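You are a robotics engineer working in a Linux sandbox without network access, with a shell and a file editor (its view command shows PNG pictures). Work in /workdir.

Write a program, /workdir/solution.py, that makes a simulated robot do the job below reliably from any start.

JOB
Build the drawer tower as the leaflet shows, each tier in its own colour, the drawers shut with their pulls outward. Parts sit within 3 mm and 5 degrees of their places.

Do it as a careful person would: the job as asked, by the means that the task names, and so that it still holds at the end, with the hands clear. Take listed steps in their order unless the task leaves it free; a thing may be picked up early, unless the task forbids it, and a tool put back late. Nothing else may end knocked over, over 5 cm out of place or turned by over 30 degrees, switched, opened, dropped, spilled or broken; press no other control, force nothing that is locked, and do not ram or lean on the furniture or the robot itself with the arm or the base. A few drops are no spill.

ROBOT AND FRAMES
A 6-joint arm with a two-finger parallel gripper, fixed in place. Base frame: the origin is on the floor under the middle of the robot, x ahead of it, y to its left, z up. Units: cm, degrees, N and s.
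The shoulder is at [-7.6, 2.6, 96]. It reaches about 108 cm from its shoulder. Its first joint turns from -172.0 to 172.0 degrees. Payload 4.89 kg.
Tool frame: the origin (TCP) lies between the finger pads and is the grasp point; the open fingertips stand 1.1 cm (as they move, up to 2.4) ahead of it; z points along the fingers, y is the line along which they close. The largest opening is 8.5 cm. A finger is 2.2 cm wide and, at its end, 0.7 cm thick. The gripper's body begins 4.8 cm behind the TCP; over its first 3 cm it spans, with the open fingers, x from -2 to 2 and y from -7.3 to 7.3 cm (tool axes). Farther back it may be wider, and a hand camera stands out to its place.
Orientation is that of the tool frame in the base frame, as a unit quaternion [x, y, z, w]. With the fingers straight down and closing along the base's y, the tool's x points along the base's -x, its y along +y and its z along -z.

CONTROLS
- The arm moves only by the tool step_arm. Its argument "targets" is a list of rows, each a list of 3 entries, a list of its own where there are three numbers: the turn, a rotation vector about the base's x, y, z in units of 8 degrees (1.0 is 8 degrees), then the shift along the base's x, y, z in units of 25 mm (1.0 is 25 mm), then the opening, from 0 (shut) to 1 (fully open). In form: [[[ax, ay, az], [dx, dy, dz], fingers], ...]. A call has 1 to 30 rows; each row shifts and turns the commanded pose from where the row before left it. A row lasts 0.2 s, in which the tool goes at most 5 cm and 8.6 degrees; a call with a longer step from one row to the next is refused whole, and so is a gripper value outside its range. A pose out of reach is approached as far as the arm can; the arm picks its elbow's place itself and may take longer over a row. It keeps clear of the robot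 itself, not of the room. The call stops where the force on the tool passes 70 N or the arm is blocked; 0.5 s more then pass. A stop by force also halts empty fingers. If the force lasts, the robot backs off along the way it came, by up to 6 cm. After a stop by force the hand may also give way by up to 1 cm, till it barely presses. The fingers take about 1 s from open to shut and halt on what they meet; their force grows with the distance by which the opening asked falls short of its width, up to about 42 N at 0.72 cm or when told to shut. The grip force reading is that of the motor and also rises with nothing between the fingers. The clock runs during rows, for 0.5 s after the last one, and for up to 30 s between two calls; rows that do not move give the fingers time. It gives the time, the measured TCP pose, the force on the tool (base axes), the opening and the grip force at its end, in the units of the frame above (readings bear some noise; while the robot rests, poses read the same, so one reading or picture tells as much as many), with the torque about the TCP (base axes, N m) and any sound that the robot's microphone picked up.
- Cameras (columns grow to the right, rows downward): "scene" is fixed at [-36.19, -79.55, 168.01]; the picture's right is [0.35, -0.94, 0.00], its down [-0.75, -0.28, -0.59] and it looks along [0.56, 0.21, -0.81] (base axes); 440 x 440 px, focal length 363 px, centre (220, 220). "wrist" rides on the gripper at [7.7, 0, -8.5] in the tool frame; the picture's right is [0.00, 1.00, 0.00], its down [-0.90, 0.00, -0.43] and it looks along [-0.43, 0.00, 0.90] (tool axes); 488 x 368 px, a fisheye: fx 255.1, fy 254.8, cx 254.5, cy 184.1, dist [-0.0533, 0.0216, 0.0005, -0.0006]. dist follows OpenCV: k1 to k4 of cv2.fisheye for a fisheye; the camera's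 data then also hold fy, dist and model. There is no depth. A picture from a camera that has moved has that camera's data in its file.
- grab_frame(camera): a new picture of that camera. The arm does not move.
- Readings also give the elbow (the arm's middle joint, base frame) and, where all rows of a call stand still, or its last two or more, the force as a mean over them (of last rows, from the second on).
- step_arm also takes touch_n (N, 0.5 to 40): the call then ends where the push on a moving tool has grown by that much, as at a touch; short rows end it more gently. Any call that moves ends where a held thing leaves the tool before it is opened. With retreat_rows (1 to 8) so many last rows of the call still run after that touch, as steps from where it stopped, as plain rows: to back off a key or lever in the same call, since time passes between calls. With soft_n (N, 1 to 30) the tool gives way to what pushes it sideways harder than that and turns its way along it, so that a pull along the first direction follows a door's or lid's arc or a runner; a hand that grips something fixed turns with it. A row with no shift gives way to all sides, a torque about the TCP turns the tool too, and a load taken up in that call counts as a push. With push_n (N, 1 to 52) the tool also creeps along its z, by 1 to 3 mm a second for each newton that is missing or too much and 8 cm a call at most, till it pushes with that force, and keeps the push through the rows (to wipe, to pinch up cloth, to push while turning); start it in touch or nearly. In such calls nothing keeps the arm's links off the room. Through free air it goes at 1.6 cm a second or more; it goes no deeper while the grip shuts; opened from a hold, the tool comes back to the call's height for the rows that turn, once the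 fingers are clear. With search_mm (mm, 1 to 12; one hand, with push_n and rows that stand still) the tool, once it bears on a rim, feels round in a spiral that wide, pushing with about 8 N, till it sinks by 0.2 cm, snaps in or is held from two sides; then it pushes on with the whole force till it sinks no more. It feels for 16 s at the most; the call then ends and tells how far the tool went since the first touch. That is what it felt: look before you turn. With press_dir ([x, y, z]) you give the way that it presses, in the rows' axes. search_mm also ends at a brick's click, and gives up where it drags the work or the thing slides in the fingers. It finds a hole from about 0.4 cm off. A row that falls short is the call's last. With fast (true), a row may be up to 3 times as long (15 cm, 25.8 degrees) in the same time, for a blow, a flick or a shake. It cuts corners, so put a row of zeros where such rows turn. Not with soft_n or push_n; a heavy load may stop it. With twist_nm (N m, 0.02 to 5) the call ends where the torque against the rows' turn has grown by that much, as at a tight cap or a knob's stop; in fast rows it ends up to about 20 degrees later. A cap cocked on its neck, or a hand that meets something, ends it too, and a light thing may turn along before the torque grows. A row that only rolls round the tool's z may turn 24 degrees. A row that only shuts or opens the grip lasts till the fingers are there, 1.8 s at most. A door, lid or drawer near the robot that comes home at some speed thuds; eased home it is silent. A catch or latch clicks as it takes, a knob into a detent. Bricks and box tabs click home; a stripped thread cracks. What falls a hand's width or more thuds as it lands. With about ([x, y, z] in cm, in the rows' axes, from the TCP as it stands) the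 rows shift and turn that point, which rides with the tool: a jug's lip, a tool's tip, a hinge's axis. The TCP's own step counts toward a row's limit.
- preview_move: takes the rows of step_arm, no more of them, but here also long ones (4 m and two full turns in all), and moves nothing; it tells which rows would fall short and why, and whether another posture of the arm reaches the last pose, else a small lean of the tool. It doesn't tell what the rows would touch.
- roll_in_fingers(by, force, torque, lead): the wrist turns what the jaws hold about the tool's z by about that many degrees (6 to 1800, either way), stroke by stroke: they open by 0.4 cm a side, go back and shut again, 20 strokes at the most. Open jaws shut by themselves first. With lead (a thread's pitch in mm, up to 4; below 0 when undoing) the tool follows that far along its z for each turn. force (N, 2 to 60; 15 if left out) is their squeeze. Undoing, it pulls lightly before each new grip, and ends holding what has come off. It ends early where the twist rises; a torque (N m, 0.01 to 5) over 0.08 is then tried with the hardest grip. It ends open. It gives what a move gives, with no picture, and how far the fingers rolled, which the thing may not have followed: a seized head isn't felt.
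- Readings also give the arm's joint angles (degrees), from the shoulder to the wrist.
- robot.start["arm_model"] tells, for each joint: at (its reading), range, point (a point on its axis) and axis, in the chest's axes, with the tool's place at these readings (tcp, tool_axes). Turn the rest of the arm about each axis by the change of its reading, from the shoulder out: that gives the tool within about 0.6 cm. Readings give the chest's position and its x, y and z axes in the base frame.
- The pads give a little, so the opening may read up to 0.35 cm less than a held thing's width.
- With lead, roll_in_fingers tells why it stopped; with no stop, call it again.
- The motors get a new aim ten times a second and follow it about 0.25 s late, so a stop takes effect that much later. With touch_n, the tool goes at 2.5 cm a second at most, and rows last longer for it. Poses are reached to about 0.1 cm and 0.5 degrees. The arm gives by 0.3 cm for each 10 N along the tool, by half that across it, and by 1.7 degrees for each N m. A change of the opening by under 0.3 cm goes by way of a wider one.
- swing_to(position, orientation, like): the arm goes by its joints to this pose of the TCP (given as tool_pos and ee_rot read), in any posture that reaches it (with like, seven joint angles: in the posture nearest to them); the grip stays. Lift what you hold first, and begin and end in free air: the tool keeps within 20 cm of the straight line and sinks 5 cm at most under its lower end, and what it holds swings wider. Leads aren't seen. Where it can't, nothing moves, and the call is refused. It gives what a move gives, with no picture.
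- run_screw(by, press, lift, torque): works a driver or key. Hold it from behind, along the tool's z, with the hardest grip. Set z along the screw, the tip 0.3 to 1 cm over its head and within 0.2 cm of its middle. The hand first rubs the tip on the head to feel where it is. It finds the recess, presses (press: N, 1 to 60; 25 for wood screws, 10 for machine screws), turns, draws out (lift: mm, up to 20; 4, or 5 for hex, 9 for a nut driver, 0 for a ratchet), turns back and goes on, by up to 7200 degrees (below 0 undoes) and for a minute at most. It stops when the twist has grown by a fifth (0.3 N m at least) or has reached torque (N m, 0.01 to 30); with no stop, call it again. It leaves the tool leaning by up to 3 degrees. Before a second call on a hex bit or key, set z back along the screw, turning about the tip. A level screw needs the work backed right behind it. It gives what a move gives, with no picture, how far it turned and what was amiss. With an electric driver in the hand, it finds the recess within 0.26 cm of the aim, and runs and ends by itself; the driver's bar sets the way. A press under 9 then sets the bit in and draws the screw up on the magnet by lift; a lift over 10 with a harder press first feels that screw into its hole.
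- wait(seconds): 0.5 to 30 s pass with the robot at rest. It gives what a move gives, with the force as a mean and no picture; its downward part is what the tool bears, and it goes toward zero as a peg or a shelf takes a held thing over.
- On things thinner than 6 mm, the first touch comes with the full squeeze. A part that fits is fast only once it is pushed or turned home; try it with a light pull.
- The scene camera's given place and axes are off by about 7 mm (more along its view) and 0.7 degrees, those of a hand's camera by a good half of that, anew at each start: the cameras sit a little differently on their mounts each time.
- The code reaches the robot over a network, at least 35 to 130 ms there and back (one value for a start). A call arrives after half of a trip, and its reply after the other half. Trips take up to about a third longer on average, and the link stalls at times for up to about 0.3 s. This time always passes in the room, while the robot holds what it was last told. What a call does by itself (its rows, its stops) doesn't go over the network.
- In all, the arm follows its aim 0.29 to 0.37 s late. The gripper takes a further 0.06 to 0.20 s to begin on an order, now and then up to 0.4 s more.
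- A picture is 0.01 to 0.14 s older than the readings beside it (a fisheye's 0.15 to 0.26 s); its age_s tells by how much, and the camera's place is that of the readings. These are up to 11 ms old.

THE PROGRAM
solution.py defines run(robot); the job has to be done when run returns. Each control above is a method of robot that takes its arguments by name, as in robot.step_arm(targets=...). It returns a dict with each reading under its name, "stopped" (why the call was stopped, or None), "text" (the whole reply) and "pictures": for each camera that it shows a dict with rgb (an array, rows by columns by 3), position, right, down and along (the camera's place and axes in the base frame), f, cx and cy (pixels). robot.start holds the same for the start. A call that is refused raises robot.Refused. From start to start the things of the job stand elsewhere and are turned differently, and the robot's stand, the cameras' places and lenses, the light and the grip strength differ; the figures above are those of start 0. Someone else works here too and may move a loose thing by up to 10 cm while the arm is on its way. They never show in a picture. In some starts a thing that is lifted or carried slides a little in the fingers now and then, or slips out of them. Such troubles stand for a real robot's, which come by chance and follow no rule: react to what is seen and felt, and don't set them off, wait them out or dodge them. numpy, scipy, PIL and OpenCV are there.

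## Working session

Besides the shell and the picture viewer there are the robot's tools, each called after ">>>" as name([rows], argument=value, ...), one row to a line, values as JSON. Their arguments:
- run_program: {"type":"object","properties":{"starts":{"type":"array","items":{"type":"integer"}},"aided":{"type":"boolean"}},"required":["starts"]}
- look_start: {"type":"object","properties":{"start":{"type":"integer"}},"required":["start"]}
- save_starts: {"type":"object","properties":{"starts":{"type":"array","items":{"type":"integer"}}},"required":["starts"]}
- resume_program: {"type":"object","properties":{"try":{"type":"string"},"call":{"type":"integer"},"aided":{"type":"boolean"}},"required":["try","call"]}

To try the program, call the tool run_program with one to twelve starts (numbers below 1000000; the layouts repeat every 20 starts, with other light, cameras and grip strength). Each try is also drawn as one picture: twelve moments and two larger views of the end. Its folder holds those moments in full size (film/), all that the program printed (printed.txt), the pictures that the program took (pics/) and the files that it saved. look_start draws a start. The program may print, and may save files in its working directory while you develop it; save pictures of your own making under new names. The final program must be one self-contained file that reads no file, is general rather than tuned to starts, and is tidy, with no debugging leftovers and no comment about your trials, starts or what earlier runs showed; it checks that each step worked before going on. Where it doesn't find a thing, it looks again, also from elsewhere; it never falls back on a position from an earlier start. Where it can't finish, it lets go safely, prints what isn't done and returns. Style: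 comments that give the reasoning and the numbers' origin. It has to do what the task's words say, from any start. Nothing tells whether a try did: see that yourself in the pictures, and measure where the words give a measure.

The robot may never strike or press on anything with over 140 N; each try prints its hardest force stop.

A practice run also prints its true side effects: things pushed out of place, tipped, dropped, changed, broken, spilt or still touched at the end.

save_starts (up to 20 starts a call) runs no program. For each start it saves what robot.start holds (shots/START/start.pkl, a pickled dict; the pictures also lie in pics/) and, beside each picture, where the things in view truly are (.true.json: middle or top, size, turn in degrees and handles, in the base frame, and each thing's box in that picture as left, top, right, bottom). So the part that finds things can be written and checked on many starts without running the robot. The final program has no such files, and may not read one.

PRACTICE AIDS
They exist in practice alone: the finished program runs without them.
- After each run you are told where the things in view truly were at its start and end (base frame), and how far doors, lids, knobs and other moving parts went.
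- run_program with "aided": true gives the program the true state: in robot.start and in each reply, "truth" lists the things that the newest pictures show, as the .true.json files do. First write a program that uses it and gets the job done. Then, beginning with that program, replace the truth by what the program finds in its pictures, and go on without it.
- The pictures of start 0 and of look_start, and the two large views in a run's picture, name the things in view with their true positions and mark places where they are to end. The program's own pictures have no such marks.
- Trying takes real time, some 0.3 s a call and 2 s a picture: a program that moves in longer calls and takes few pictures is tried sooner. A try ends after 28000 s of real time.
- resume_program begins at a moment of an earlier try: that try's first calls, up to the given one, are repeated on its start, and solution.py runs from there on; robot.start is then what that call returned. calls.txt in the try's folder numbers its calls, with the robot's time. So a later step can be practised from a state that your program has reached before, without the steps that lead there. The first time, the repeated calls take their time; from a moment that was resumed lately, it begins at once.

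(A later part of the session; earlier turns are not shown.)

```bash
cd /workdir; cat src/80_builder.py
```

```text
# ---------------------------------------------------------------------------
# Handling the parts.
# ---------------------------------------------------------------------------

class Builder(Planner):
    def pick(self, part, grip):
        arm = self.arm
        # A part that has been found at the same place again and again is there, even if it shows poorly from close by.
        expected, enough = part.pose, max(0.42, BORNE_OUT - 0.06 * len(self.failed))
        self.failed.append(grip)
        arm.set_fingers(max(grip.open, PEEP))
        self.go(self.hover_over(part, grip))
        seen = self.refit(part, [self.look()], enough)
        if not seen and not part.upright:       # it may lie in another way than it seemed to, so it has to be found anew
            self.loose.remove(part)
        if not seen or abs(between(expected, part.pose)[5]) > 10:
            raise Trouble(f"the {part} does not stand as it was last seen")
        self.reach_for(part, grip)
        self.close_on(part, grip)
        self.loose.remove(part)
        self.vacated.append(part.at(part.pose))
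        try:
            if not self.edgewise:
                self.measure_held(resting=True, enough=enough - 0.12)
        except Trouble:     # it was moved after the last look, so it is let go where it stands
            self.loose.append(self.release())
            self.rise_from(part)
            raise
        self.failed.clear()
        arm.line(shift(z=LIFT[part.kind]) @ arm.aim, stride=1.0, rest=2)
        log("  lifted", arm.gap, arm.force, arm.reply["time"])
        self.measure_held()

    def reach_for(self, part, grip):
        """From over the part, feel down until it is between the fingers."""
        arm, above, way = self.arm, self.hover_over(part, grip, 1.0), self.way_out(part, grip)
        arm.set_fingers(grip.open)
        arm.line(above, rest=1)
        arm.settle(above, within=0.07)
        if not arm.line(shift(*way * between(arm.pose, part.pose @ grip.taking)[2]) @ arm.aim, stride=0.5, rest=1, touch_n=5):
            arm.line(shift(*way * 5) @ arm.aim)
            raise Trouble(f"the fingers met something on their way down to the {part}")

    def close_on(self, part, grip, tipped=True):
        """The fingers centre the part and square it to themselves; in their own plane it stays as it was."""
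        arm = self.arm
        off = untwist(inverse(arm.pose) @ part.pose @ (grip.taking if tipped else grip.tool))
        arm.set_fingers(0)
        arm.follow([], 2)
        log("  gripped", arm.gap, arm.reply["finger_force"], arm.force, off)
        if abs(arm.gap - grip.width) > min(0.4, grip.width / 2):
            arm.set_fingers(grip.open)
            raise Trouble(f"the fingers did not close on the {part}")
        self.in_hand = self.as_taken = twist(off * (1, 0, 1, 0, 1, 0)) @ inverse(grip.tool)
        self.held, self.grip, arm.holding = part, grip, grip.width

    def release(self):
        arm, part = self.arm, self.held
        part.pose = arm.pose @ self.in_hand
        self.held = None
        arm.set_fingers(self.grip.let_go)
        arm.follow([], 1)
        return part

    def rise_from(self, part):
        """Up out of the part, to where it can be seen between the fingers."""
        arm = self.arm
        rise = between(arm.pose, self.hover_over(part, self.grip))[2] + 1
        arm.line(shift(*self.way_out(part, self.grip) * min(rise, HEADROOM)) @ arm.aim, stride=1.0)
        arm.set_fingers(WIDEST if self.paths.room(arm.pose, WIDEST, self.things()) > 0.8 else arm.opening)
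        arm.follow([], 1)
        return self.look()

    def lower(self, depth, force):
        """Down by up to this much. True if the push has grown by `force` before that."""
        return not self.arm.line(shift(z=-depth) @ self.arm.aim, stride=0.2 if depth < 2.5 else 0.35, touch_n=force)

    def set_down(self, goal):
        """Put the held part on the table or a tray, by feel."""
        self.go(shift(z=3) @ goal @ inverse(self.in_hand))
        with contextlib.suppress(Trouble):      # however it has slid, it can be put down
            self.measure_held()
        self.arm.line(shift(z=TRAY + 0.7) @ goal @ inverse(self.in_hand), stride=0.5, touch_n=4)
        self.lower(TRAY + 1.5, 2.5)
        part = self.release()
        part.pose = levelled(part.at(nudged(goal, between(goal, part.pose) * (1, 1, 1, 0, 0, 1))))
        self.loose.append(part)
        if not self.refit(part, [self.rise_from(part)]):
            raise Trouble(f"the {part} does not stand where it was put")

    # --- From above ---

    def vantages(self, over, parts):
        """A held plate hides what is under it. These poses beside `over` leave most of the parts in view."""
        points = np.vstack([carry(part.pose, part.shape.points[::3]) for part in parts])

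        def worth(tool):
            seen = self.held_view.imagined_from(tool).visible(points, [self.held.at(tool @ self.in_hand)])
            return seen.mean() - length(between(over, tool)) / 100
        return sorted((shift(x, y, 1) @ over for x, y in itertools.product(range(-12, 13, 3), repeat=2)), key=worth)[:-12:-1]

    def goal_in(self, place):
        """Where the held part is to go, as its newest picture shows the tower."""
        goal = self.datum(self.held.kind, place, [self.held_view]) @ place
        if self.held.kind in ("side", "deck", "top"):   # else they end at the back of their play, which adds up over six joints
            goal = shift(*-0.05 * self.tower[:3, 1]) @ goal
        return goal

    def sight(self, place):
        """Bring the held part near its place and measure both in one picture, so that the camera's errors cancel."""
        kind = self.held.kind
        # A side would come within 1 mm of the back wall, so it keeps outboard while it is below its top.
        outboard = shift(0.6 * np.sign(place[0, 3]) if kind == "side" else 0)
        over = shift(z=LEAD_IN[kind] + 1.5) @ self.datum(kind, place) @ outboard @ place @ inverse(self.in_hand)
        hovers = self.vantages(over, self.tier_at(place)[1:]) if kind in ("deck", "top") else []
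        self.go(next((hover for hover in hovers if self.way_to(hover)), over))
        self.measure_held()
        goal = self.goal_in(place)
        if hovers:
            self.arm.line(shift(z=LEAD_IN[kind] + 3) @ goal @ inverse(self.in_hand), stride=2.0, rest=2)
            self.measure_held()
        return goal

    def square_up(self, goal):
        """Stand a side that has slid on its tabs, just beside their slots, and grip it anew."""
        arm, part, beside = self.arm, self.held, goal @ shift(0, 0.7, LEAD_IN["side"])
        arm.line(shift(z=0.7) @ beside @ inverse(self.in_hand), stride=0.3, rest=1, touch_n=3)
        if self.lower(1.8, 2.5):
            standing = untwist(inverse(beside) @ arm.pose @ self.in_hand)
            log("  stood", standing)
            part.pose = beside @ shift(y=standing[1])
            arm.set_fingers(self.grip.width + 0.5)      # so little that it cannot fall over
            arm.line(part.pose @ self.grip.tool, stride=0.3, rest=2, touch_n=4)
            self.close_on(part, self.grip, tipped=False)
        arm.line(shift(z=0.6) @ arm.aim, stride=0.5, rest=2)
        self.measure_held()
        if self.slid:       # a slide that is only imagined would make it seem home when it stands on its tabs
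            self.in_hand = self.as_taken

    def back_off(self, ready):
        """Up from what the held part has met, to see whether that has moved it in the fingers."""
        self.arm.line(shift(z=max(0, between(self.arm.pose, ready)[2]) + 0.7) @ self.arm.aim, stride=0.5, rest=2)
        self.measure_held()

    def feel_in(self, goal):
        """Lower the held part to this pose. If it meets something on the way, raise it again and say False."""
        arm, depth, home = self.arm, LEAD_IN[self.held.kind], goal @ inverse(self.in_hand)
        target = ready = shift(z=depth + 0.3) @ home
        for _ in range(3 * arm.line(ready, stride=0.5, rest=1, touch_n=4)):
            arm.settle(target)
            self.lower(between(home, arm.pose)[2] + 0.8, 4)
            log("  seat", untwist(inverse(goal) @ arm.pose @ self.in_hand), arm.gap)
            if between(home, arm.pose)[2] < min(depth / 2, 1.2):
                return True
            # The joints lag unevenly as they start, so it may have strayed. It now barely presses and can be slid over.
            target = shift(z=between(ready, arm.pose)[2] + 0.03) @ ready
            if length(between(arm.pose, target)[:2]) < 0.06:
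                break
        self.back_off(ready)
        return False

    def ease_in(self, goal):
        """The same for the wide drawer, which has only 1 mm to spare on each side.

        It dips its left edge between the sides and moves over to the left one, which leaves room for the right
        edge. It comes down 7 mm ahead of the back wall, and is slid back just above the floor.
        """
        arm = self.arm
        way = [goal @ shift(x, y, z) @ turn(y=roll) @ inverse(self.in_hand) for x, y, z, roll in (
            (0.13, -0.7, WALL + 0.7, -3), (0.13, -0.7, WALL, -3), (-0.17, -0.7, WALL, -3), (-0.17, -0.7, WALL - 0.7, 0),
            (0, -0.7, WALL - 1.2, 0), (0, -0.7, 0.6, 0), (0, 0, 0.6, 0))]
        for pose in way:
            if not arm.line(pose, stride=0.3, rest=1, touch_n=3):
                log("  seat", untwist(inverse(goal) @ arm.pose @ self.in_hand), arm.gap)
                self.back_off(way[0])
                return False
            arm.settle(pose, 0.07, 0.1)
            log("  eased", untwist(inverse(goal) @ arm.pose @ self.in_hand), arm.force)
        self.lower(1.2, 3)
        log("  seat", untwist(inverse(goal) @ arm.pose @ self.in_hand), arm.gap)
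        return True

    def insert(self, approach, relocate):
        """Put the held part into the pose that `approach` brings it over, and let go. The tabs' chamfers
        catch an error of 1.5 mm, so where it does not go in, places that far around are tried."""
        kind = self.held.kind
        for radius, angles in ((0.15, (90, 270, 0, 180)), (0.2, (45, 225, 135, 315)), (0.32, range(0, 360, 45))):
            goal, view = approach(), self.held_view
            for count, aside in enumerate([(0, 0), (0, 0), *(radius * turn(z=angle)[:2, 0] for angle in angles)]):
                if kind == "side" and (count == 2 or self.slid):
                    self.square_up(goal)
                if kind == "side" and self.held_view is not view:   # the tries may have pushed the light tower aside
                    goal = relocate()
                if (self.ease_in if kind == "wide drawer" else self.feel_in)(goal @ shift(*aside)):
                    part = self.release()
                    part.pose = goal
                    return part
        raise Trouble(f"the {self.held} does not go in")

    def seat(self, place):
        part = self.insert(lambda: self.sight(place), lambda: self.goal_in(place))
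        part.place = place
        self.built.append(part)
        view = self.rise_from(part)
        if part.kind == "divider":      # seen edge-on, it would look the same if it stood up at one end
            self.arm.line(shift(*-2 * place[0, 3] * self.tower[:3, 0]) @ self.arm.aim, rest=2)
            view = self.look()
        self.check_built(part, [view])

    def lay_down(self, goal):
        def approach():
            self.go(shift(z=LEAD_IN[self.held.kind] + 1.5) @ goal @ inverse(self.in_hand))
            self.measure_held()
            return goal

        if not in_rack(self.held.at(goal)):
            return self.set_down(goal)
        self.loose.append(self.insert(approach, lambda: goal))
        self.rise_from(self.loose[-1])

    # --- From the front ---

    def thread(self, goal, outward, out):
        """Push the held drawer on till it stands `out` or catches on the tower's front; returns how far it stands out.

        Its back passes the sides' front edges at 9.45 cm and the start of the deck's middle rib at 8.9 cm.
        Between these it is eased outward, away from the rib, as it can no longer catch on the side.
        """
        arm, way = self.arm, goal[:3, 1]

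        def push(by, stride):
            arm.line(shift(*way * by) @ arm.aim, stride, rest=1, touch_n=2.5)
            log("  slid", untwist(inverse(goal) @ arm.pose @ self.in_hand), arm.force, bool(arm.stopped))
            return -untwist(inverse(goal) @ arm.pose @ self.in_hand)[1]

        left = push(1.1, 0.15)
        for _ in range(4):
            if 8.55 < left < 9.35:
                arm.line(shift(*outward * 0.11 - way * max(0, 9.2 - left)) @ arm.aim, stride=0.15, rest=1)
                left = push(max(left, 9.2) - 8.3, 0.15)
        for _ in range(3):
            if BALANCED < left < 8.55:
                left = push(left - out, 0.4)
        return left

    def slide_in(self, place):
        """Put the held drawer most of the way into its opening, let go, and push it shut."""
        arm = self.arm
        out = self.left_out(self.grip, self.tower @ place, self.things()) or 3.8
        # Right before the tower the hand hides it, so it is measured from farther off.
        goal = self.datum("small drawer", place, self.face_tower(place[2, 3] + 2)) @ place
        way, outward = goal[:3, 1], goal[:3, 0] * np.sign(place[0, 3])
        self.go(goal @ shift(0, -11, 0.25) @ inverse(self.in_hand))
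        # It has about 1 mm to spare on each side, and 2 mm above and below when it is 0.24 cm up.
        for inward, up in ((0.05, 0.27), (0.17, 0.38), (0.05, 0.45), (0.1, 0.12), (-0.08, 0.3), (0.28, 0.3), (0.1, 0.6)):
            self.measure_held()
            ready = shift(*outward * -inward) @ goal @ shift(0, -10.3, up) @ inverse(self.in_hand)
            arm.line(ready, stride=0.5, rest=1)
            arm.settle(ready, upright=0.06)
            left = self.thread(goal, outward, out)
            if left < BALANCED:
                break
            arm.line(shift(*way * (left - 11)) @ arm.aim, stride=0.5, rest=2)
        else:
            raise Trouble(f"the {self.held} catches on the tower")
        arm.line(shift(z=-0.15) @ arm.aim)
        part = self.release()
        part.pose, part.place = goal @ shift(y=-left), place
        self.built.append(part)
        arm.line(shift(*way * -4.5) @ arm.aim, stride=1.0)
        self.shut(part)
        self.check_built(part, self.face_tower(place[2, 3] + 2))

    def shut(self, drawer):
        """Push on the drawer's pull with the shut fingers until it is home."""
        arm, goal, way = self.arm, self.tower @ drawer.place, self.tower[:3, 1]
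        out = -untwist(inverse(goal) @ drawer.pose)[1]
        # The front edge of the fingertips passes 0.4 cm under the pull, which ends 5.97 cm from the middle.
        home = goal @ shift(0, -5.97 + 0.1, 1.88) @ pointing(90, 20) @ shift(1.1, 0, -tip_ahead(0))
        before = shift(*way * -(out + 1.2)) @ home
        if length(between(arm.pose, before)[:3]) > 7:
            farther = shift(*way * -3) @ before     # out of reach before a tower that stands near the robot
            self.go(farther if self.way_to(farther) else before)
        arm.set_fingers(0)
        arm.line(before, stride=1.5, rest=1)
        arm.line(shift(*way * -0.6) @ home, stride=0.4, rest=1, touch_n=3)
        for _ in range(3):
            arm.line(shift(*way * (between(arm.pose, home)[:3] @ way)) @ arm.aim, stride=0.1, rest=1, touch_n=2)
            short = between(arm.pose, home)[:3] @ way
            log("  pushed", (arm.stopped or "")[:30], round(short, 2), arm.force)
            if short < 0.08:
                break
        drawer.pose = goal @ shift(y=-max(0, short))
        arm.line(shift(*way * -3) @ arm.aim, stride=1.0)

    # --- Checking ---

    def measure_error(self, part, views):
        """How far a built part is off its place (shift and turn), or None if it is not seen there.

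        Edges of like colour are faint and easily mistaken, so its own place counts unless another is clearly better.
        """
        goal, others = self.datum(part.kind, part.place, views) @ part.place, self.things(part)
        placed, astray = part.at(goal), part.at(part.pose)
        fit([placed], views, others, goal, (0.1, 0.15, 0.05, 0.2, 0.2, 0.6), reaches=(3, 2, 2))
        fit([astray], views, others, part.pose, (0.3, 0.3, 0.1, 1, 1, 2), (0.3, 0.6, 0, 0, 0, 1.5))
        trial = max(placed, astray, key=lambda trial: support([trial], views, others) + 0.08 * (trial is placed))
        error, score = untwist(inverse(goal) @ trial.pose), support([trial], views, others)
        log("  check", views[0].id, part, round(score, 2), error, "" if trial is placed else "ASTRAY %.2f" % support([placed], views, others))
        if score > 0.45 and "drawer" in part.kind:
            part.pose = goal @ twist(error * (1, 1, 0, 0, 0, 1))
        return error if score > 0.45 else None

    def check_built(self, part, views):
        """A part that none of three looks shows in its place counts as loose again."""
        # Drawers may still stand out. A divider's ends show poorly, but the drawer's walls hold them.
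        limits = (0.3, 5 if "drawer" in part.kind else 1 if part.kind == "divider" else 0.3, 0.3, 4, 4, 4)
        for aside in (None, 25, -25):
            if aside:
                views = self.face_tower(part.place[2, 3] + 2, aside) + views[-1:] * (aside > 0)
            error = self.measure_error(part, views)
            if error is not None and (np.abs(error) < limits).all():
                return
        self.built.remove(part)
        if error is not None:
            part.pose = self.datum(part.kind, part.place) @ part.place @ twist(error)
            self.loose.append(part)
        raise Trouble(f"the {part} is not in its place")

    def leans(self, side, views):
        """Has this built side tipped outward? The back wall keeps it from tipping inward."""
        sign, others = np.sign(side.place[0, 3]), self.things(side)
        hinge = self.tower @ shift(*side.place[:3, 3]) @ shift(sign * side.shape.high[0])
        scores = []
        for lean, span in ((0, 0), (13, 3), (19, 3)):
            trial = side.at(hinge @ turn(y=sign * lean) @ inverse(hinge) @ side.pose)
            fit([trial], views, others, hinge, (0.06, 0.1, 0.05, 1e-3, 0.5 + span, 0.4), (0, 0, 0, 0, span, 0), (3, 2, 2))
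            scores.append(support([trial], views, others))
        log("  side", views[0].id, side, np.round(scores, 2), "LEANS" * bool(max(scores) > scores[0] + 0.15))
        return max(scores) > scores[0] + 0.15

    def straighten(self, side):
        """Push the side's upper edge with the shut fingers till it is 1 mm from upright; it leans out by 1.5 cm at most."""
        arm, sign = self.arm, np.sign(side.place[0, 3])
        spot = self.tower @ shift(*side.place[:3, 3]) @ shift(sign * (side.shape.high[0] + 0.1 + 1.1), 0, 3.8 + tip_ahead(0))
        outward, up = shift(*sign * 1.9 * self.tower[:3, 0]), np.array([0, 0, 4])
        homes = [spot @ pointing(heading) for heading in (0, 180)]
        home = next((home for home in homes if self.free_line(outward @ home, up, 0, self.things())), None)
        if home is None:
            raise Trouble(f"the {side} leans and cannot be reached")
        arm.set_fingers(0)
        self.go(shift(*up) @ outward @ home)
        if arm.line(outward @ home, stride=0.5, touch_n=4):
            arm.line(home, stride=0.2, rest=1, touch_n=3)
        log("  straightened", arm.stopped, arm.force, between(home, arm.pose))
        arm.line(shift(*up) @ outward @ home, stride=1.0)

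    def check_sides(self, place):
        """Before a plate is fetched for this place: a side that was tipped by over 10 degrees stays so, and would miss its slots."""
        below = place @ shift(z=-WALL)
        for last in (False, False, True):
            views = self.face_tower(below[2, 3] + 2)
            self.datum("side", below, views)
            tipped = [side for side in self.tier_at(below) if side.kind == "side" and self.leans(side, views)]
            if not tipped:
                return
            if last:
                raise Trouble(f"the {tipped[0]} does not stand upright")
            for side in tipped:
                self.straighten(side)

    def inspect(self):
        """Work on the tower may have jarred a drawer, so see that all are shut."""
        for tier in range(3):
            drawers = [part for part in self.built if "drawer" in part.kind and abs(part.place[2, 3] - floor_of(tier)) < 1]
            for attempt in range(4):
                views = self.face_tower(floor_of(tier) + 2, (0, 25, -25, 0)[attempt])
                errors = [self.measure_error(part, views) for part in drawers]
                # Drawers are pushed to 1 mm, and within 3 mm they count as shut.
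                ajar = [part for part, error in zip(drawers, errors) if error is None or error[1] < -0.2]
                if not ajar:
                    break
                for part in ajar:
                    self.shut(part)
            else:
                raise Trouble(f"the {ajar[0]} is not seen to be shut")

    def true_up(self):
        """Pushing the drawers in takes up the play of the six joints, all backward, by up to 3 mm in all.
        So the fingers close on the top's rim where it ought to be, which draws it over the base again."""
        arm = self.arm
        base, top = (next(part for part in self.built if part.kind == kind) for kind in ("base", "top"))
        for last in (False, False, True):
            views = self.face_tower(floor_of(1) + 2)
            self.datum("deck", shift(z=floor_of(1)), views)
            seen = [part.at(part.pose) for part in (base, top)]
            for trial, part in zip(seen, (base, top)):
                fit([trial], views, self.things(part), trial.pose, (0.3, 0.3, 1e-3, 1e-3, 1e-3, 1), (0.35, 0.35, 0, 0, 0, 0), (3, 2, 2))
            lean = (inverse(seen[0].pose) @ seen[1].pose)[1, 3]
            log("  lean", views[0].id, untwist(inverse(seen[0].pose) @ seen[1].pose))
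            grip = next((grip for grip in grips_for("top") if abs(grip.tool[1, 1]) > 0.9 and self.can_take(top, grip, self.things(top))), None)
            final = last or grip is None
            if abs(lean) < (0.25 if final else 0.12):
                return
            if final:
                raise Trouble("the tower's top does not stand right over its base")
            self.go(self.hover_over(top, grip))
            self.datum("cup", top.place @ shift(z=PLATE), [self.look()])
            self.reach_for(top.at(top.pose @ shift(y=-np.clip(lean, -0.25, 0.25))), grip)
            arm.set_fingers(0)
            arm.follow([], 2)
            log("  trued", arm.gap, arm.force)
            arm.set_fingers(grip.open)
            arm.follow([], 1)
            arm.line(shift(z=5) @ arm.aim, stride=1.0)

    # --- The steps ---

    def site_base(self, base):
        for site in self.tower_sites(base):
            plan = self.plan([base], site, self.can_lower)
            if plan:
                self.pick(*plan[:2])
                self.set_down(site)
                self.loose.remove(base)
                base.place = STEPS[0][2]
                self.built.append(base)
                return
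        drawers = sorted((part for part in self.loose if part.kind == "small drawer"),
                         key=lambda part: length(part.middle[:2] - self.workplace))
        if not any(self.restage([drawer]) for drawer in drawers):
            raise Trouble("there is no free place for the base")

    def restage(self, parts, goal=None):
        """Stand one of the parts in the open: out of the way, or turned so that one grip serves from there
        to the goal. False if there is no way to."""
        for spot in self.resting_places(parts[0]):
            if goal is None or self.plan([parts[0].at(spot)], goal, self.can_build, but=parts[:1]):
                plan = self.plan(parts, spot, self.can_lower)
                if plan:
                    self.pick(*plan[:2])
                    self.lay_down(plan[2])
                    return True
        return False

    def add(self, kind, colour, place):
        parts = [part for part in self.loose if (part.kind, part.colour) == (kind, colour)]
        if not parts:
            raise Trouble(f"no {colour} {kind} was found")
        if kind == "base":
            return self.site_base(parts[0])
        goal = self.datum(kind, place) @ place
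        boxes = [part for part in parts if not part.upright and kind != "side"]     # these are stood upright first
        if any(self.restage([part], goal) or self.restage([part]) for part in boxes):
            return
        if kind in PLATES:
            self.check_sides(place)
        plan = self.plan([part for part in parts if part not in boxes], goal, self.can_build)
        # A grip that has failed twice is only tried again if there is no other way.
        if (plan is None or self.failed.count(plan[1]) >= 2) and self.restage(parts, goal):
            return
        if plan is None:        # it may have been mistaken, so it has to be found anew
            self.loose.remove(parts[0])
            self.look_around(parts[0].middle)
            raise Trouble(f"the {parts[0]} cannot be reached")
        part, grip, way = plan
        log("plan", part, round(grip.cost, 1), self.kinematics.joints(part.pose @ grip.taking), self.kinematics.joints(way @ grip.tool))
        self.pick(part, grip)
        (self.slide_in if kind == "small drawer" else self.seat)(place @ inverse(goal) @ way)

    # --- When something has gone wrong ---

    def put_aside(self):
        """Put the held part back into its rack, or down in the open, so that it can be taken anew."""
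        for spot in self.resting_places(self.held):
            way = self.way_round(self.held, self.grip, spot, self.can_lower, self.things())
            if way is not None:
                return self.lay_down(way)
        raise Trouble(f"there is nowhere to put the {self.held}")

    def recover(self):
        """Empty the hand and find out anew how things stand."""
        arm, spot = self.arm, self.arm.pose[:3, 3]
        if self.held and not arm.holding:
            self.held = None
            arm.set_fingers(self.grip.let_go)
        if self.paths.room(arm.pose, arm.gap, self.things(), self.load(), arm.joints) < 1:
            with contextlib.suppress(Trouble):      # as far as the arm reaches
                arm.line(shift(z=4) @ arm.pose, stride=0.5, touch_n=8)
        if self.held:
            self.put_aside()
        if len(self.built) > 1:
            place = STEPS[min(len(self.built), len(STEPS) - 1)][2]
            views = self.face_tower(place[2, 3], 25) + self.face_tower(place[2, 3], -25)
            self.measure_built(self.tier_at(place), self.built, views)
        if len(self.built) == 1:    # someone may have moved the bare base
            base = self.built[0]
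            if not self.refit(base, self.look_at(base.middle, 26, [0, 30, -30])):
                self.vacated.append(self.built.pop())
                self.look_around(base.middle)
        self.look_around(spot)
        self.search()

    def persist(self, action, mend=lambda: None):
        """Carry out the action; after trouble, mend things and try again."""
        for attempt in range(TRIES):
            try:
                if attempt:
                    mend()
                return action()
            except (Trouble, self.robot.Refused) as trouble:
                print(f"Trouble: {trouble}.")
                log("TROUBLE", trouble, "call", self.robot.n, self.arm.reply["time"])
                note(self, "t%02d%d.st" % (len(self.built), attempt))
        raise Trouble(f"{TRIES} tries in a row failed")

    def build(self):
        if not self.surveyed:
            self.persist(self.take_stock)
        for _ in range(3 * len(STEPS)):     # a part may have to be stood aside first
            if len(self.built) == len(STEPS):
                note(self, "s18.st")
                try:
                    return self.persist(self.inspect)
                finally:
                    self.persist(self.true_up)
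            log("STEP", len(self.built), STEPS[len(self.built)][:2], self.arm.reply["time"], "call", self.robot.n)
            note(self, "s%02d.st" % len(self.built))
            self.persist(lambda: self.add(*STEPS[len(self.built)]), self.recover)
        raise Trouble("the work does not get on")

    def withdraw(self):
        """Lay down what is still held, in the open if the arm gets there, and take the hand away."""
        arm = self.arm
        if arm.holding:
            with contextlib.suppress(Trouble, StopIteration):
                aside = next(self.resting_places(self.held)) - arm.pose @ self.in_hand
                self.go(shift(*aside[:2, 3], 3) @ arm.pose)
        if arm.holding:
            self.lower(arm.pose[2, 3] - TABLE, 3)
            self.release()
            arm.line(shift(z=8) @ arm.aim, stride=1.0)
        self.held = None
        if self.leaflet:
            self.go(shift(*self.kinematics.spot(48, self.ahead, 108)) @ pointing(self.ahead))


TRIES = 7
```

```bash
cd /workdir; cat src/70_surveyor.py src/75_planner.py src/90_run.py
```

```text
# ---------------------------------------------------------------------------
# Getting about and keeping track of the parts.
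# ---------------------------------------------------------------------------

class Surveyor:
    def __init__(self, robot):
        self.robot, self.arm = robot, Arm(robot)
        self.kinematics, self.paths = self.arm.kinematics, Paths(self.arm.kinematics)
        self.leaflet, self.loose, self.built = None, [], []
        self.held = self.grip = self.held_view = None
        self.in_hand = self.as_taken = None     # the held part's pose in the tool frame, now and at first
        self.usual = 1.0        # how well its edges showed when it was taken
        self.slid = False       # the held part has moved in the fingers
        self.vacated = []       # where parts stood before
        self.failed = []        # the grips that have come to nothing in the present step
        self.survey, self.surveyed, self.sweeps = [], [], 0

    def things(self, *but):
        return [part for part in [self.leaflet, *self.loose, *self.built] if part is not None and part not in but]

    @property
    def tower(self):
        return self.built[0].pose @ shift(z=-FEET)

    @property
    def ahead(self):
        """The bearing of the leaflet; the kit is laid out to both sides of it."""
        return self.kinematics.polar(self.leaflet.middle)[1]

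    def load(self):
        return None if self.held is None else carry_balls(self.in_hand, self.held.shape.balls)

    def way_to(self, goal):
        return self.paths.route(self.arm.pose, self.arm.joints, goal, self.arm.gap, self.things(), self.load())

    def go(self, goal, legs=None):
        arm = self.arm
        legs = legs or self.way_to(goal)
        if legs is None:
            raise Trouble("there is no clear way for the arm")
        if length(between(arm.aim, arm.pose)[:3]) > 0.6:
            arm.aim = arm.pose
        # Down among the parts, one may stand where it is not known, so the last stretch is felt for.
        guarded = len(legs) > 1 and self.paths.lowest(goal, arm.gap, self.load()) < self.paths.CRUISE
        arm.along(legs[:-1] if guarded else legs, rest=0 if guarded else 2)
        if guarded and not arm.line(goal, 0.5, rest=1, touch_n=8):
            raise Trouble("the hand met something on its way")

    def look(self):
        if self.held is not None:
            self.held.pose = self.arm.pose @ self.in_hand
        return self.arm.look()

    def look_at(self, spot, distance, turns, lean=0):
        """A picture of the spot, from the first of these headings (from straight out) that can be had."""
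        bearing = self.kinematics.polar(spot)[1]
        for more, heading in itertools.product((0, 15, -15, 30, -30, 45), turns):
            # The picture is clear of the fingers round a ray that is 11 degrees off the tool's z.
            camera = shift(*spot) @ pointing(bearing + heading, lean + more) @ turn(y=-11) @ shift(z=-distance)
            goal = camera @ turn(y=11) @ shift(-7.7, 0, 8.5)
            if self.paths.room(goal, self.arm.gap if self.held else WIDEST, self.things(), self.load()) > 1.5:
                legs = self.way_to(goal)
                if legs:
                    self.go(goal, legs)
                    if not self.held and self.arm.opening < WIDEST:
                        self.arm.set_fingers(WIDEST)
                    return [self.look()]
        return []

    def face_tower(self, height, aside=0):
        """A picture of the tower's front at this height."""
        spot = carry(self.tower, [0, -3, height])
        heading, distance = wrap(yaw_of(self.tower) + 90 - self.kinematics.polar(spot)[1]), 31 if self.held else 26
        # Between the robot and a near tower there may only be room to look from the side.
        views = (self.look_at(spot, distance, (heading + aside) * np.array([1, 0.5, 0]), 30)
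                 or self.look_at(spot, distance + 4, heading + np.array([25, -25, 50, -50]) * (np.sign(aside) or 1), 30))
        if not views:
            raise Trouble("the tower's front cannot be looked at")
        return views

    # --- Finding ---

    def sweep(self):
        """Pictures along two arcs round the hub, each time from other places."""
        views, stagger = [], (0, 7, -5)[self.sweeps % 3]
        self.sweeps += 1
        for radius, height, lean, bearings in ((52, 103, 0, (30, 8, -14, -36)), (74, 97, 12, (-36, -14, 8, 30))):
            for bearing in np.add(bearings, self.ahead + stagger):
                # The first joint may not get that far, and the tower may stand in the way.
                for up, less in itertools.product((0, 6), (0, 4, 8, 12)):
                    goal = shift(*self.kinematics.spot(radius, bearing + less, height + up)) @ pointing(bearing, lean)
                    legs = self.way_to(goal) if self.paths.room(goal, WIDEST, self.things(), self.load()) > 2 else None
                    if legs:
                        self.go(goal, legs)
                        views.append(self.look())
                        break
        if len(views) < 3:
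            raise Trouble("the table cannot be looked over")
        return views

    def chart(self, views, spots, margin, cell):
        """The leaflet and the tower have the kit's colours too, so they are left out."""
        return Chart(views, spots, margin, cell, [self.leaflet, *(part for part in self.built if part.kind in PLATES)])

    def whole_chart(self, views, cell):
        return self.chart(views, [self.kinematics.spot(r, self.ahead + b, 0) for r in (35, 110) for b in range(-55, 50, 5)], 2, cell)

    def missing(self, kind, colour, count):
        return count - sum((part.kind, part.colour) == (kind, colour) for part in [*self.things(), self.held] if part)

    def lacking(self):
        return [(kind, colour) for kind, colour, count in KIT if self.missing(kind, colour, count)]

    def rack_slots(self, kind):
        """The slots in which such parts stand or stood, and the next ones."""
        known = [part.pose for part in self.loose + self.vacated if part.kind == kind and in_rack(part)]
        slots = []
        for step, pose in itertools.product((0, 1, -1, 2, -2), known):
            slot = pose @ shift(step * RACKED[kind])
            if all(length((slot - other)[:3, 3]) > 1.5 for other in slots):
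                slots.append(slot)
        return slots

    def find_missing(self, chart, kit=KIT):
        for kind, colour, count in kit:
            while self.missing(kind, colour, count):
                # Racked parts hide each other and look like a tray's rim, so the first one found gives the rack.
                slots = kind in RACKED and self.rack_slots(kind)
                fallen = bool(self.surveyed)    # once the work has begun, a missing part may have been dropped
                choices = [slots or likely_places(kind, colour, chart, UPRIGHT),
                           *(likely_places(kind, colour, chart, attitude) for attitude in TUMBLED.get(kind, []) * fallen)]
                found = confirm(kind, colour, 1 if kind in RACKED else self.missing(kind, colour, count),
                                choices, chart.views, self.things(), fallen)
                self.loose += found
                if not found or kind not in RACKED:
                    break

    def calibrate_camera(self, views):
        """Seeing the same parts from all sides shows how the camera really sits on the hand."""
        target = min(self.loose, key=lambda part: abs(self.kinematics.polar(part.middle)[0] - 60))
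        close = [view for distance, heading, lean in ((22, 0, 15), (27, -110, 0), (20, -60, -10), (20, 60, -10), (27, 110, 0))
                 for view in self.look_at(target.middle, distance, [heading, 0.7 * heading], lean)]
        for _ in range(3):
            for view in close:
                align(view, self.loose)
            calibrate(self.loose, views + close, (4, 3, 2), 2)
        # The camera's height shows least well. But each part lies on the table or a tray, which ties it down.
        rises = np.linspace(-0.5, 0.5, 101)
        heights = np.array([underside(part) - TABLE for part in self.loose]) + rises[:, None]
        misfit = np.minimum(np.abs(heights), np.abs(heights - TRAY)).clip(0, 0.15).sum(1)
        rise = rises[(misfit + 0.2 * np.abs(rises)).argmin()]
        self.arm.mount[:3, 3] += rise * views[0].given[2, :3]
        for part in self.loose:
            part.pose = settled(part, nearest_views(part, views + close, 5), self.things(part)).pose
        calibrate(self.loose, views + close, (4, 3, 2, 2), 1e-3)
        # With the camera well placed, these views score 0.8 and more.
        if len(close) < 3 or min(support(self.loose, [view], []) for view in close) < 0.7:
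            raise Trouble("the hand camera's pictures do not agree with each other")
        self.arm.agree_with_camera(views + close)
        log("mount", untwist(self.arm.mount), rise, self.arm.offset)
        return close

    def review(self, views):
        """Forget the loose parts that these fresh views should show but do not; returns them."""
        gone = []
        for part in self.loose:
            showing = [view for view in views if shown(part, view, self.things(part)) > 0.6
                       and length(part.middle - view.camera[:3, 3]) < 40]
            if showing and not self.refit(part, nearest_views(part, showing, 2)):
                gone.append(part)
        self.loose = [part for part in self.loose if part not in gone]
        self.vacated += gone
        return gone

    def look_around(self, spot):
        """Take stock anew near this spot; a part may have been moved by up to 10 cm."""
        spot = np.r_[spot[:2], TABLE + 2]
        views = [view for turns in ([-50, -25], [0], [50, 25]) for view in self.look_at(spot, 31, turns)]
        self.review(views)
        self.find_missing(self.chart(views, spot, 22, 0.3))
        log("around", spot, len(views), "lacking", self.lacking())
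        return views

    def search(self):
        """Look for the missing parts: along the racks from near by, then over the whole table."""
        for kind in RACKED:
            slots = self.rack_slots(kind)
            if slots and any(lacked == kind for lacked, _ in self.lacking()):
                self.look_around(max((slot[:3, 3] for slot in slots[:6]), key=self.kinematics.polar))
        if self.lacking():
            views = self.sweep()
            self.review(views)
            self.find_missing(self.whole_chart(views, 0.35))
        log("search: lacking", self.lacking())

    def find_leaflet(self):
        """If the arm hides the leaflet from the scene camera, it turns aside."""
        hub, begin = shift(*self.kinematics.hub), self.arm.pose
        for angle in (0, 30, -15):
            if angle:
                self.arm.line(hub @ turn(z=angle) @ inverse(hub) @ begin, rest=2)
            self.leaflet = find_leaflet([self.arm.overview()], self.kinematics.hub)
            if self.leaflet:
                return
        raise Trouble("the leaflet was not found")

    def measure_leaflet(self, views):
        """The scene camera places it to about 3 cm. That is too coarse, as a part may be put right beside it."""
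        sheet = Part("sheet", "white", self.leaflet.pose)
        foot = shift(*sheet.pose[:3, 3]) @ turn(z=yaw_of(sheet.pose))
        fit([sheet], views, self.loose, foot, (3, 3, 1e-3, 1e-3, 1e-3, 4), (4, 4, 0, 0, 0, 4))
        log("leaflet", round(support([sheet], views, self.loose), 2), untwist(inverse(foot) @ sheet.pose @ turn(x=30)))
        if support([sheet], views, self.loose) > 0.75:
            self.leaflet = Part("leaflet", "white", sheet.pose)

    def take_stock(self):
        if self.leaflet is None:
            self.find_leaflet()
        if not self.sweeps:
            self.arm.unfold(self.ahead + 20)
        views, self.loose = self.sweep(), []
        for _ in range(2):      # the first parts found already show most of the camera's error
            if set(self.lacking()) & {entry[:2] for entry in KIT[:5]}:
                self.find_missing(self.whole_chart(views, 0.5), KIT[:5])
                calibrate(self.loose, views, (6, 5, 4, 3, 2), 2)
        if len(self.loose) < 3:
            raise Trouble("too few of the large parts were found to check the camera by")
        close = self.calibrate_camera(views)
        self.measure_leaflet(views + close)
        for part in self.review(close):
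            close += self.look_around(part.middle)
        self.survey = views + close
        self.find_missing(self.whole_chart(self.survey, 0.35))
        self.search()
        if self.lacking() and self.sweeps < 4:      # one part may have been taken for another, so begin anew once
            raise Trouble("no {1} {0} was found".format(*self.lacking()[0]))
        self.surveyed = [part.at(part.pose) for part in self.things()]

    # --- Measuring ---

    def refit(self, part, views, enough=BORNE_OUT):
        """Measure a resting part anew. False if it is no longer there."""
        others = self.things(part)
        trial = settled(part, views, others)
        trial.facing = part.facing
        face_about(trial, views, others)
        score = judge(trial, views, others)
        log("  refit", views[-1].id, part, round(score, 2), round(trial.facing, 1), between(part.pose, trial.pose))
        if score > enough:
            part.pose, part.facing = trial.pose, trial.facing
        return score > enough

    @property
    def edgewise(self):
        """The camera looks along a side or divider that is held by its faces."""
        return self.held.kind in RACKED and self.grip.width < 1

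    def measure_held(self, resting=False, enough=0.3):
        """Take a picture and see how the part lies in the fingers; returns the picture."""
        view, part, tool, others = self.look(), self.held, self.arm.pose, self.things()
        pads = tool @ shift(z=tip_ahead(self.grip.width) - 1)
        if self.edgewise:
            part.pose = tool @ self.as_taken
            self.slid = track_edgewise(part, view, grip_frame(part, pads))
        elif resting:       # not lifted yet, so it is still level
            fit([part], [view], others, grip_frame(part, pads), (0.15, 0.1, 0.05, 0.3, 0.15, 0.5), (0.3, 0.15, 0, 0, 0, 0), (3, 2, 2))
            log("  taken", view.id, part, round(support([part], [view], others), 2), untwist(inverse(self.in_hand) @ inverse(tool) @ part.pose))
        else:
            track_held(part, view, others, grip_frame(part, pads), self.usual)
        score = support([part], [view], others)
        if score < enough:
            raise Trouble(f"the {part} is not seen in the fingers")
        self.in_hand, self.held_view, self.usual = inverse(tool) @ part.pose, view, score if resting else self.usual
        return view

    def measure_built(self, parts, riders, views):
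        """Fit built parts as one; the riders, which include them, are moved along."""
        held = [self.held] if self.held else []
        move(riders, np.eye(4), untwist(nudge_of(riders, views, self.things(*riders) + held)))
        others = self.things(*parts) + held
        trials = steady_fit(parts, views, others)
        score = support(trials, views, others)
        log("  track", views[0].id, parts[0], round(score, 2), untwist(inverse(parts[0].pose) @ trials[0].pose)[[0, 1, 5]])
        if score < 0.45:
            raise Trouble(f"the {parts[0]} is not seen where it was built")
        move(riders, np.eye(4), untwist(trials[0].pose @ inverse(parts[0].pose)))

    def tier_at(self, place):
        """The plates and sides round this place. Only they count, as each joint has a little play."""
        floor = self.tower[2, 3] + FEET + (place[2, 3] - 0.5) // TIER * TIER
        return [part for part in self.built
                if part.kind in (*PLATES, "side") and -0.3 < part.pose[2, 3] - floor < TIER + 0.3]

    def datum(self, kind, place, views=None):
        """The tower's frame as the parts show it on which this one is seated."""
        if views:
            self.measure_built(self.tier_at(place), self.built, views)
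        if kind != "divider":
            return self.tower
        inside = [part for part in self.built if part.kind in ("wide drawer", "divider")]
        if views:
            self.measure_built(inside, inside, views)
        return inside[0].pose @ inverse(WIDE_PLACE)


# ---------------------------------------------------------------------------
# Choosing grips and places.
# ---------------------------------------------------------------------------

class Planner(Surveyor):
    def free_line(self, pose, way, gap, things, margin=0.15):
        """Is there room for the hand at the pose and on the straight way from it?"""
        return all(self.paths.room(shift(*way * share) @ pose, gap, things, enough=margin) >= margin
                   for share in np.linspace(0, 1, int(length(way) / 1.2) + 2))

    def reaches(self, tool):
        """Leaning by over 55 degrees, the hand would come too near the table. The last joint keeps a few
        degrees in hand, as a part may turn out to stand a little differently."""
        joints = self.kinematics.joints(tool) if tilt_of(tool) > 125 else None
        return joints is not None and abs(joints[5]) < self.kinematics.limits[5, 1] - 3

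    def way_out(self, part, grip):
        """The hand's way off a part, per cm of height: straight up, but along the fingers from one that may be open to the side."""
        along = (part.pose @ grip.taking)[:3, 2]
        return np.array([0, 0, 1]) if part.upright else along / along[2]

    def hover_over(self, part, grip, height=3.5):
        """The pose from which the part is looked at last, with the fingertips so far above it."""
        grasp = part.pose @ grip.taking
        rise = carry(part.pose, part.shape.corners)[:, 2].max() + height - carry(grasp, [0, 0, tip_ahead(grip.width)])[2]
        return shift(*self.way_out(part, grip) * rise) @ grasp

    def can_take(self, part, grip, things):
        grasp = part.pose @ grip.taking
        if not self.reaches(grasp):
            return False
        hover = self.hover_over(part, grip)
        # The fingers' links have corners that the balls leave out, and must not brush the tower.
        swept = [carry_balls(blend(grasp, hover, share), hand_balls(round(grip.open, 1))) for share in np.linspace(0, 1, 7)]
        return (self.paths.room(hover, max(grip.open, PEEP), things) > 1.0
                and (part in self.built or clearance(np.vstack(swept), self.built) > 1.0)
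                and self.free_line(grasp, hover[:3, 3] - grasp[:3, 3], grip.open, things, margin=0.3)
                and self.paths.room(grasp, grip.open, [part]) > 0.1)

    def can_lower(self, part, grip, goal, things):
        ways = np.unique([[0, 0, 1], self.way_out(part.at(goal), grip)], axis=0)
        return all(self.free_line(goal @ grip.tool, HEADROOM * way, grip.let_go, things) for way in ways)

    def left_out(self, grip, goal, things):
        """How far a drawer must still stand out when the hand lets go; None if it would tip out then."""
        for out in (2.8, 3.3, 3.8):
            if self.free_line(goal @ shift(y=-out) @ grip.tool, -8 * goal[:3, 1], grip.let_go, things, 0.3):
                return out
        return None

    def can_build(self, part, grip, goal, things):
        if part.kind == "small drawer":     # held across its front end, with the camera looking at the tower
            return (grip.width > 5 and grip.tool[1, 0] < 0 and grip.tool[1, 3] < -2
                    and self.left_out(grip, goal, things) is not None)
        return self.can_lower(part, grip, goal, things)

    def way_round(self, part, grip, goal, can_put, things):
        """The goal, or one alike, at which the part can be put with this grip; None if there is none."""
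        ways = [way for way in (goal @ turn(z=yaw) for yaw in ALIKE.get(part.kind, [0]))
                if self.reaches(way @ grip.tool) and can_put(part, grip, way, things)]
        # The wrist nearest to its middle has the camera on the robot's side.
        return min(ways, key=lambda way: abs(self.kinematics.joints(way @ grip.tool)[5]), default=None)

    def plan(self, parts, goal, can_put, but=(), also=()):
        """The best of the parts, a grip that serves both to take it and to put it at the goal, and that goal."""
        options = [(grip.cost + 1.5 * self.failed.count(grip) + self.kinematics.polar(part.middle)[0] / 100, part, grip)
                   for part in parts for grip in grips_for(part.kind)]
        for _, part, grip in sorted(options, key=lambda option: option[0]):
            if self.reaches(part.pose @ grip.taking):
                things = [*self.things(part, *but), *also]
                way = self.way_round(part, grip, goal, can_put, things)
                if way is not None and self.can_take(part, grip, things):
                    return part, grip, way
        return None

    def open_places(self, part, cost_of, attitude=UPRIGHT, widest=180, farthest=86):
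        """Poses in which the part would stand on a bare surface, clear of everything, cheapest first.

        They face the robot to within `widest` degrees. About 63 cm off the hub, the arm has most choice.
        """
        others = self.things(part)
        # Only the places in which the parts came are known to be level.
        vacated = [old for old in [*self.vacated, part] if any(length(old.middle - first.middle) < 1 for first in self.surveyed)]
        depth = bare_spots(self.survey, self.kinematics.spot(65, self.ahead, 0), 50, self.surveyed, vacated)
        radius, bearing, askew = (axis.ravel() for axis in np.meshgrid(
            np.arange(48, farthest, 1.5), self.ahead + np.arange(-42, 42, 1.2), np.arange(-widest, widest + 1, 15)))
        low, high = np.sort(carry(attitude, part.shape.outline[0]), 0)
        outline = (np.linspace(low[0], high[0], 8)[:, None] + 1j * np.linspace(low[1], high[1], 6)).ravel()
        middles = complex(*self.kinematics.hub[:2]) + radius * np.exp(1j * np.radians(bearing))
        yaws = bearing - 90 + askew
        points = middles[:, None] + outline * np.exp(1j * np.radians(yaws))[:, None]
        margin = depth(np.dstack([points.real, points.imag])).min(1)
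        costs = (cost_of(np.c_[middles.real, middles.imag]) + np.abs(radius - 63) / 4 + np.abs(askew) / 12
                 - 1.5 * np.minimum(margin, 3))
        left = margin > 0.4
        while left.any():
            best = np.where(left, costs, np.inf).argmin()
            pose = levelled(part.at(shift(middles[best].real, middles[best].imag) @ turn(z=yaws[best]) @ attitude), 0)
            balls = carry_balls(pose, part.shape.balls)
            left[best] = False
            if clearance(balls, others) > 1.5 and clearance(balls, [self.leaflet], 10) >= 10:
                log("place", left.sum(), round(costs[best], 1), radius[best], round(bearing[best]), askew[best], round(margin[best], 1))
                yield pose
                left &= (np.abs(middles - middles[best]) > 2.5) | (np.abs(askew - askew[best]) > 15)

    @property
    def workplace(self):
        """Where the tower stands, or else would best stand."""
        return self.tower[:2, 3] if self.built else self.kinematics.spot(63, self.ahead, 0)[:2]

    def resting_places(self, part):
        """Places to stand a part aside: where it or its like stood, or in the open but not near the tower.

        The hand turns a tumbled part by a quarter at most, so that may have to lie in another way first.
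        """
        former = [old.pose for old in self.vacated[::-1] if old.kind == part.kind and tilt_of(old.pose) < 3
                  and (in_rack(old) or part.kind not in RACKED) and not any(clash(old, thing, 0) for thing in self.things(part))]

        def cost_of(spots):
            apart = np.minimum(25, np.linalg.norm(spots - self.workplace, axis=1))
            return np.linalg.norm(spots - part.middle[:2], axis=1) / 12 - apart / 2

        def halfway(pose):      # from there, a grip that also serves upright must reach it
            return any(grip.tool[2, 2] < -0.6 and self.can_take(part.at(pose), grip, self.things(part))
                       for grip in grips_for(part.kind))

        if part.kind in RACKED:
            yield from former
        else:
            yield from former[:1]
            yield from itertools.islice(self.open_places(part, cost_of), 60)
        for attitude in TUMBLED.get(part.kind, [])[:3] * (not part.upright):
            yield from filter(halfway, itertools.islice(self.open_places(part, cost_of, attitude), 60))

    def tower_sites(self, base):
        """Places for the base: facing the robot, near where it lies and far from the parts that come last."""
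        late = np.array([part.middle[:2] for part in self.loose if part.kind in ("small drawer", "cup")]).reshape(-1, 2)
        sides = sorted((part for part in self.loose if (part.kind, part.colour) == STEPS[1][:2]),
                       key=lambda part: self.kinematics.polar(part.middle))

        def cost_of(spots):
            return (np.maximum(0, 22 - np.linalg.norm(spots[:, None] - late, axis=2)).sum(1) / 4
                    + np.maximum(0, np.linalg.norm(spots - base.middle[:2], axis=1) - 15) / 2)

        # Beyond 82 cm the arm could not lower the upper deck.
        sites = list(itertools.islice(self.open_places(base, cost_of, widest=30, farthest=80), 40))
        # The first sides stand at the rack's far end, where few grips reach. Those grips must serve here too.
        yield from (site for site in sites if all(
            self.plan([side], site @ shift(z=-FEET) @ place, self.can_build, [base, *sides[:i]], [base.at(site)])
            for i, side in enumerate(sides) for _, _, place in STEPS[1:3]))
        yield from sites


def run(robot):
    builder = Builder(robot)
    try:
        builder.build()
        print("The tower is built and its drawers are shut.")
    except Exception as trouble:    # whatever has gone wrong, the hand must still let go safely
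        undone = [f"{colour} {kind}" for kind, colour, _ in STEPS[len(builder.built):]]
        print(f"Stopped: {trouble}. Not done: {', '.join(undone) or 'the last check of drawers and top'}.")
    try:
        builder.withdraw()
    except (Trouble, robot.Refused) as trouble:
        print(f"The hand could not be taken away: {trouble}.")
```

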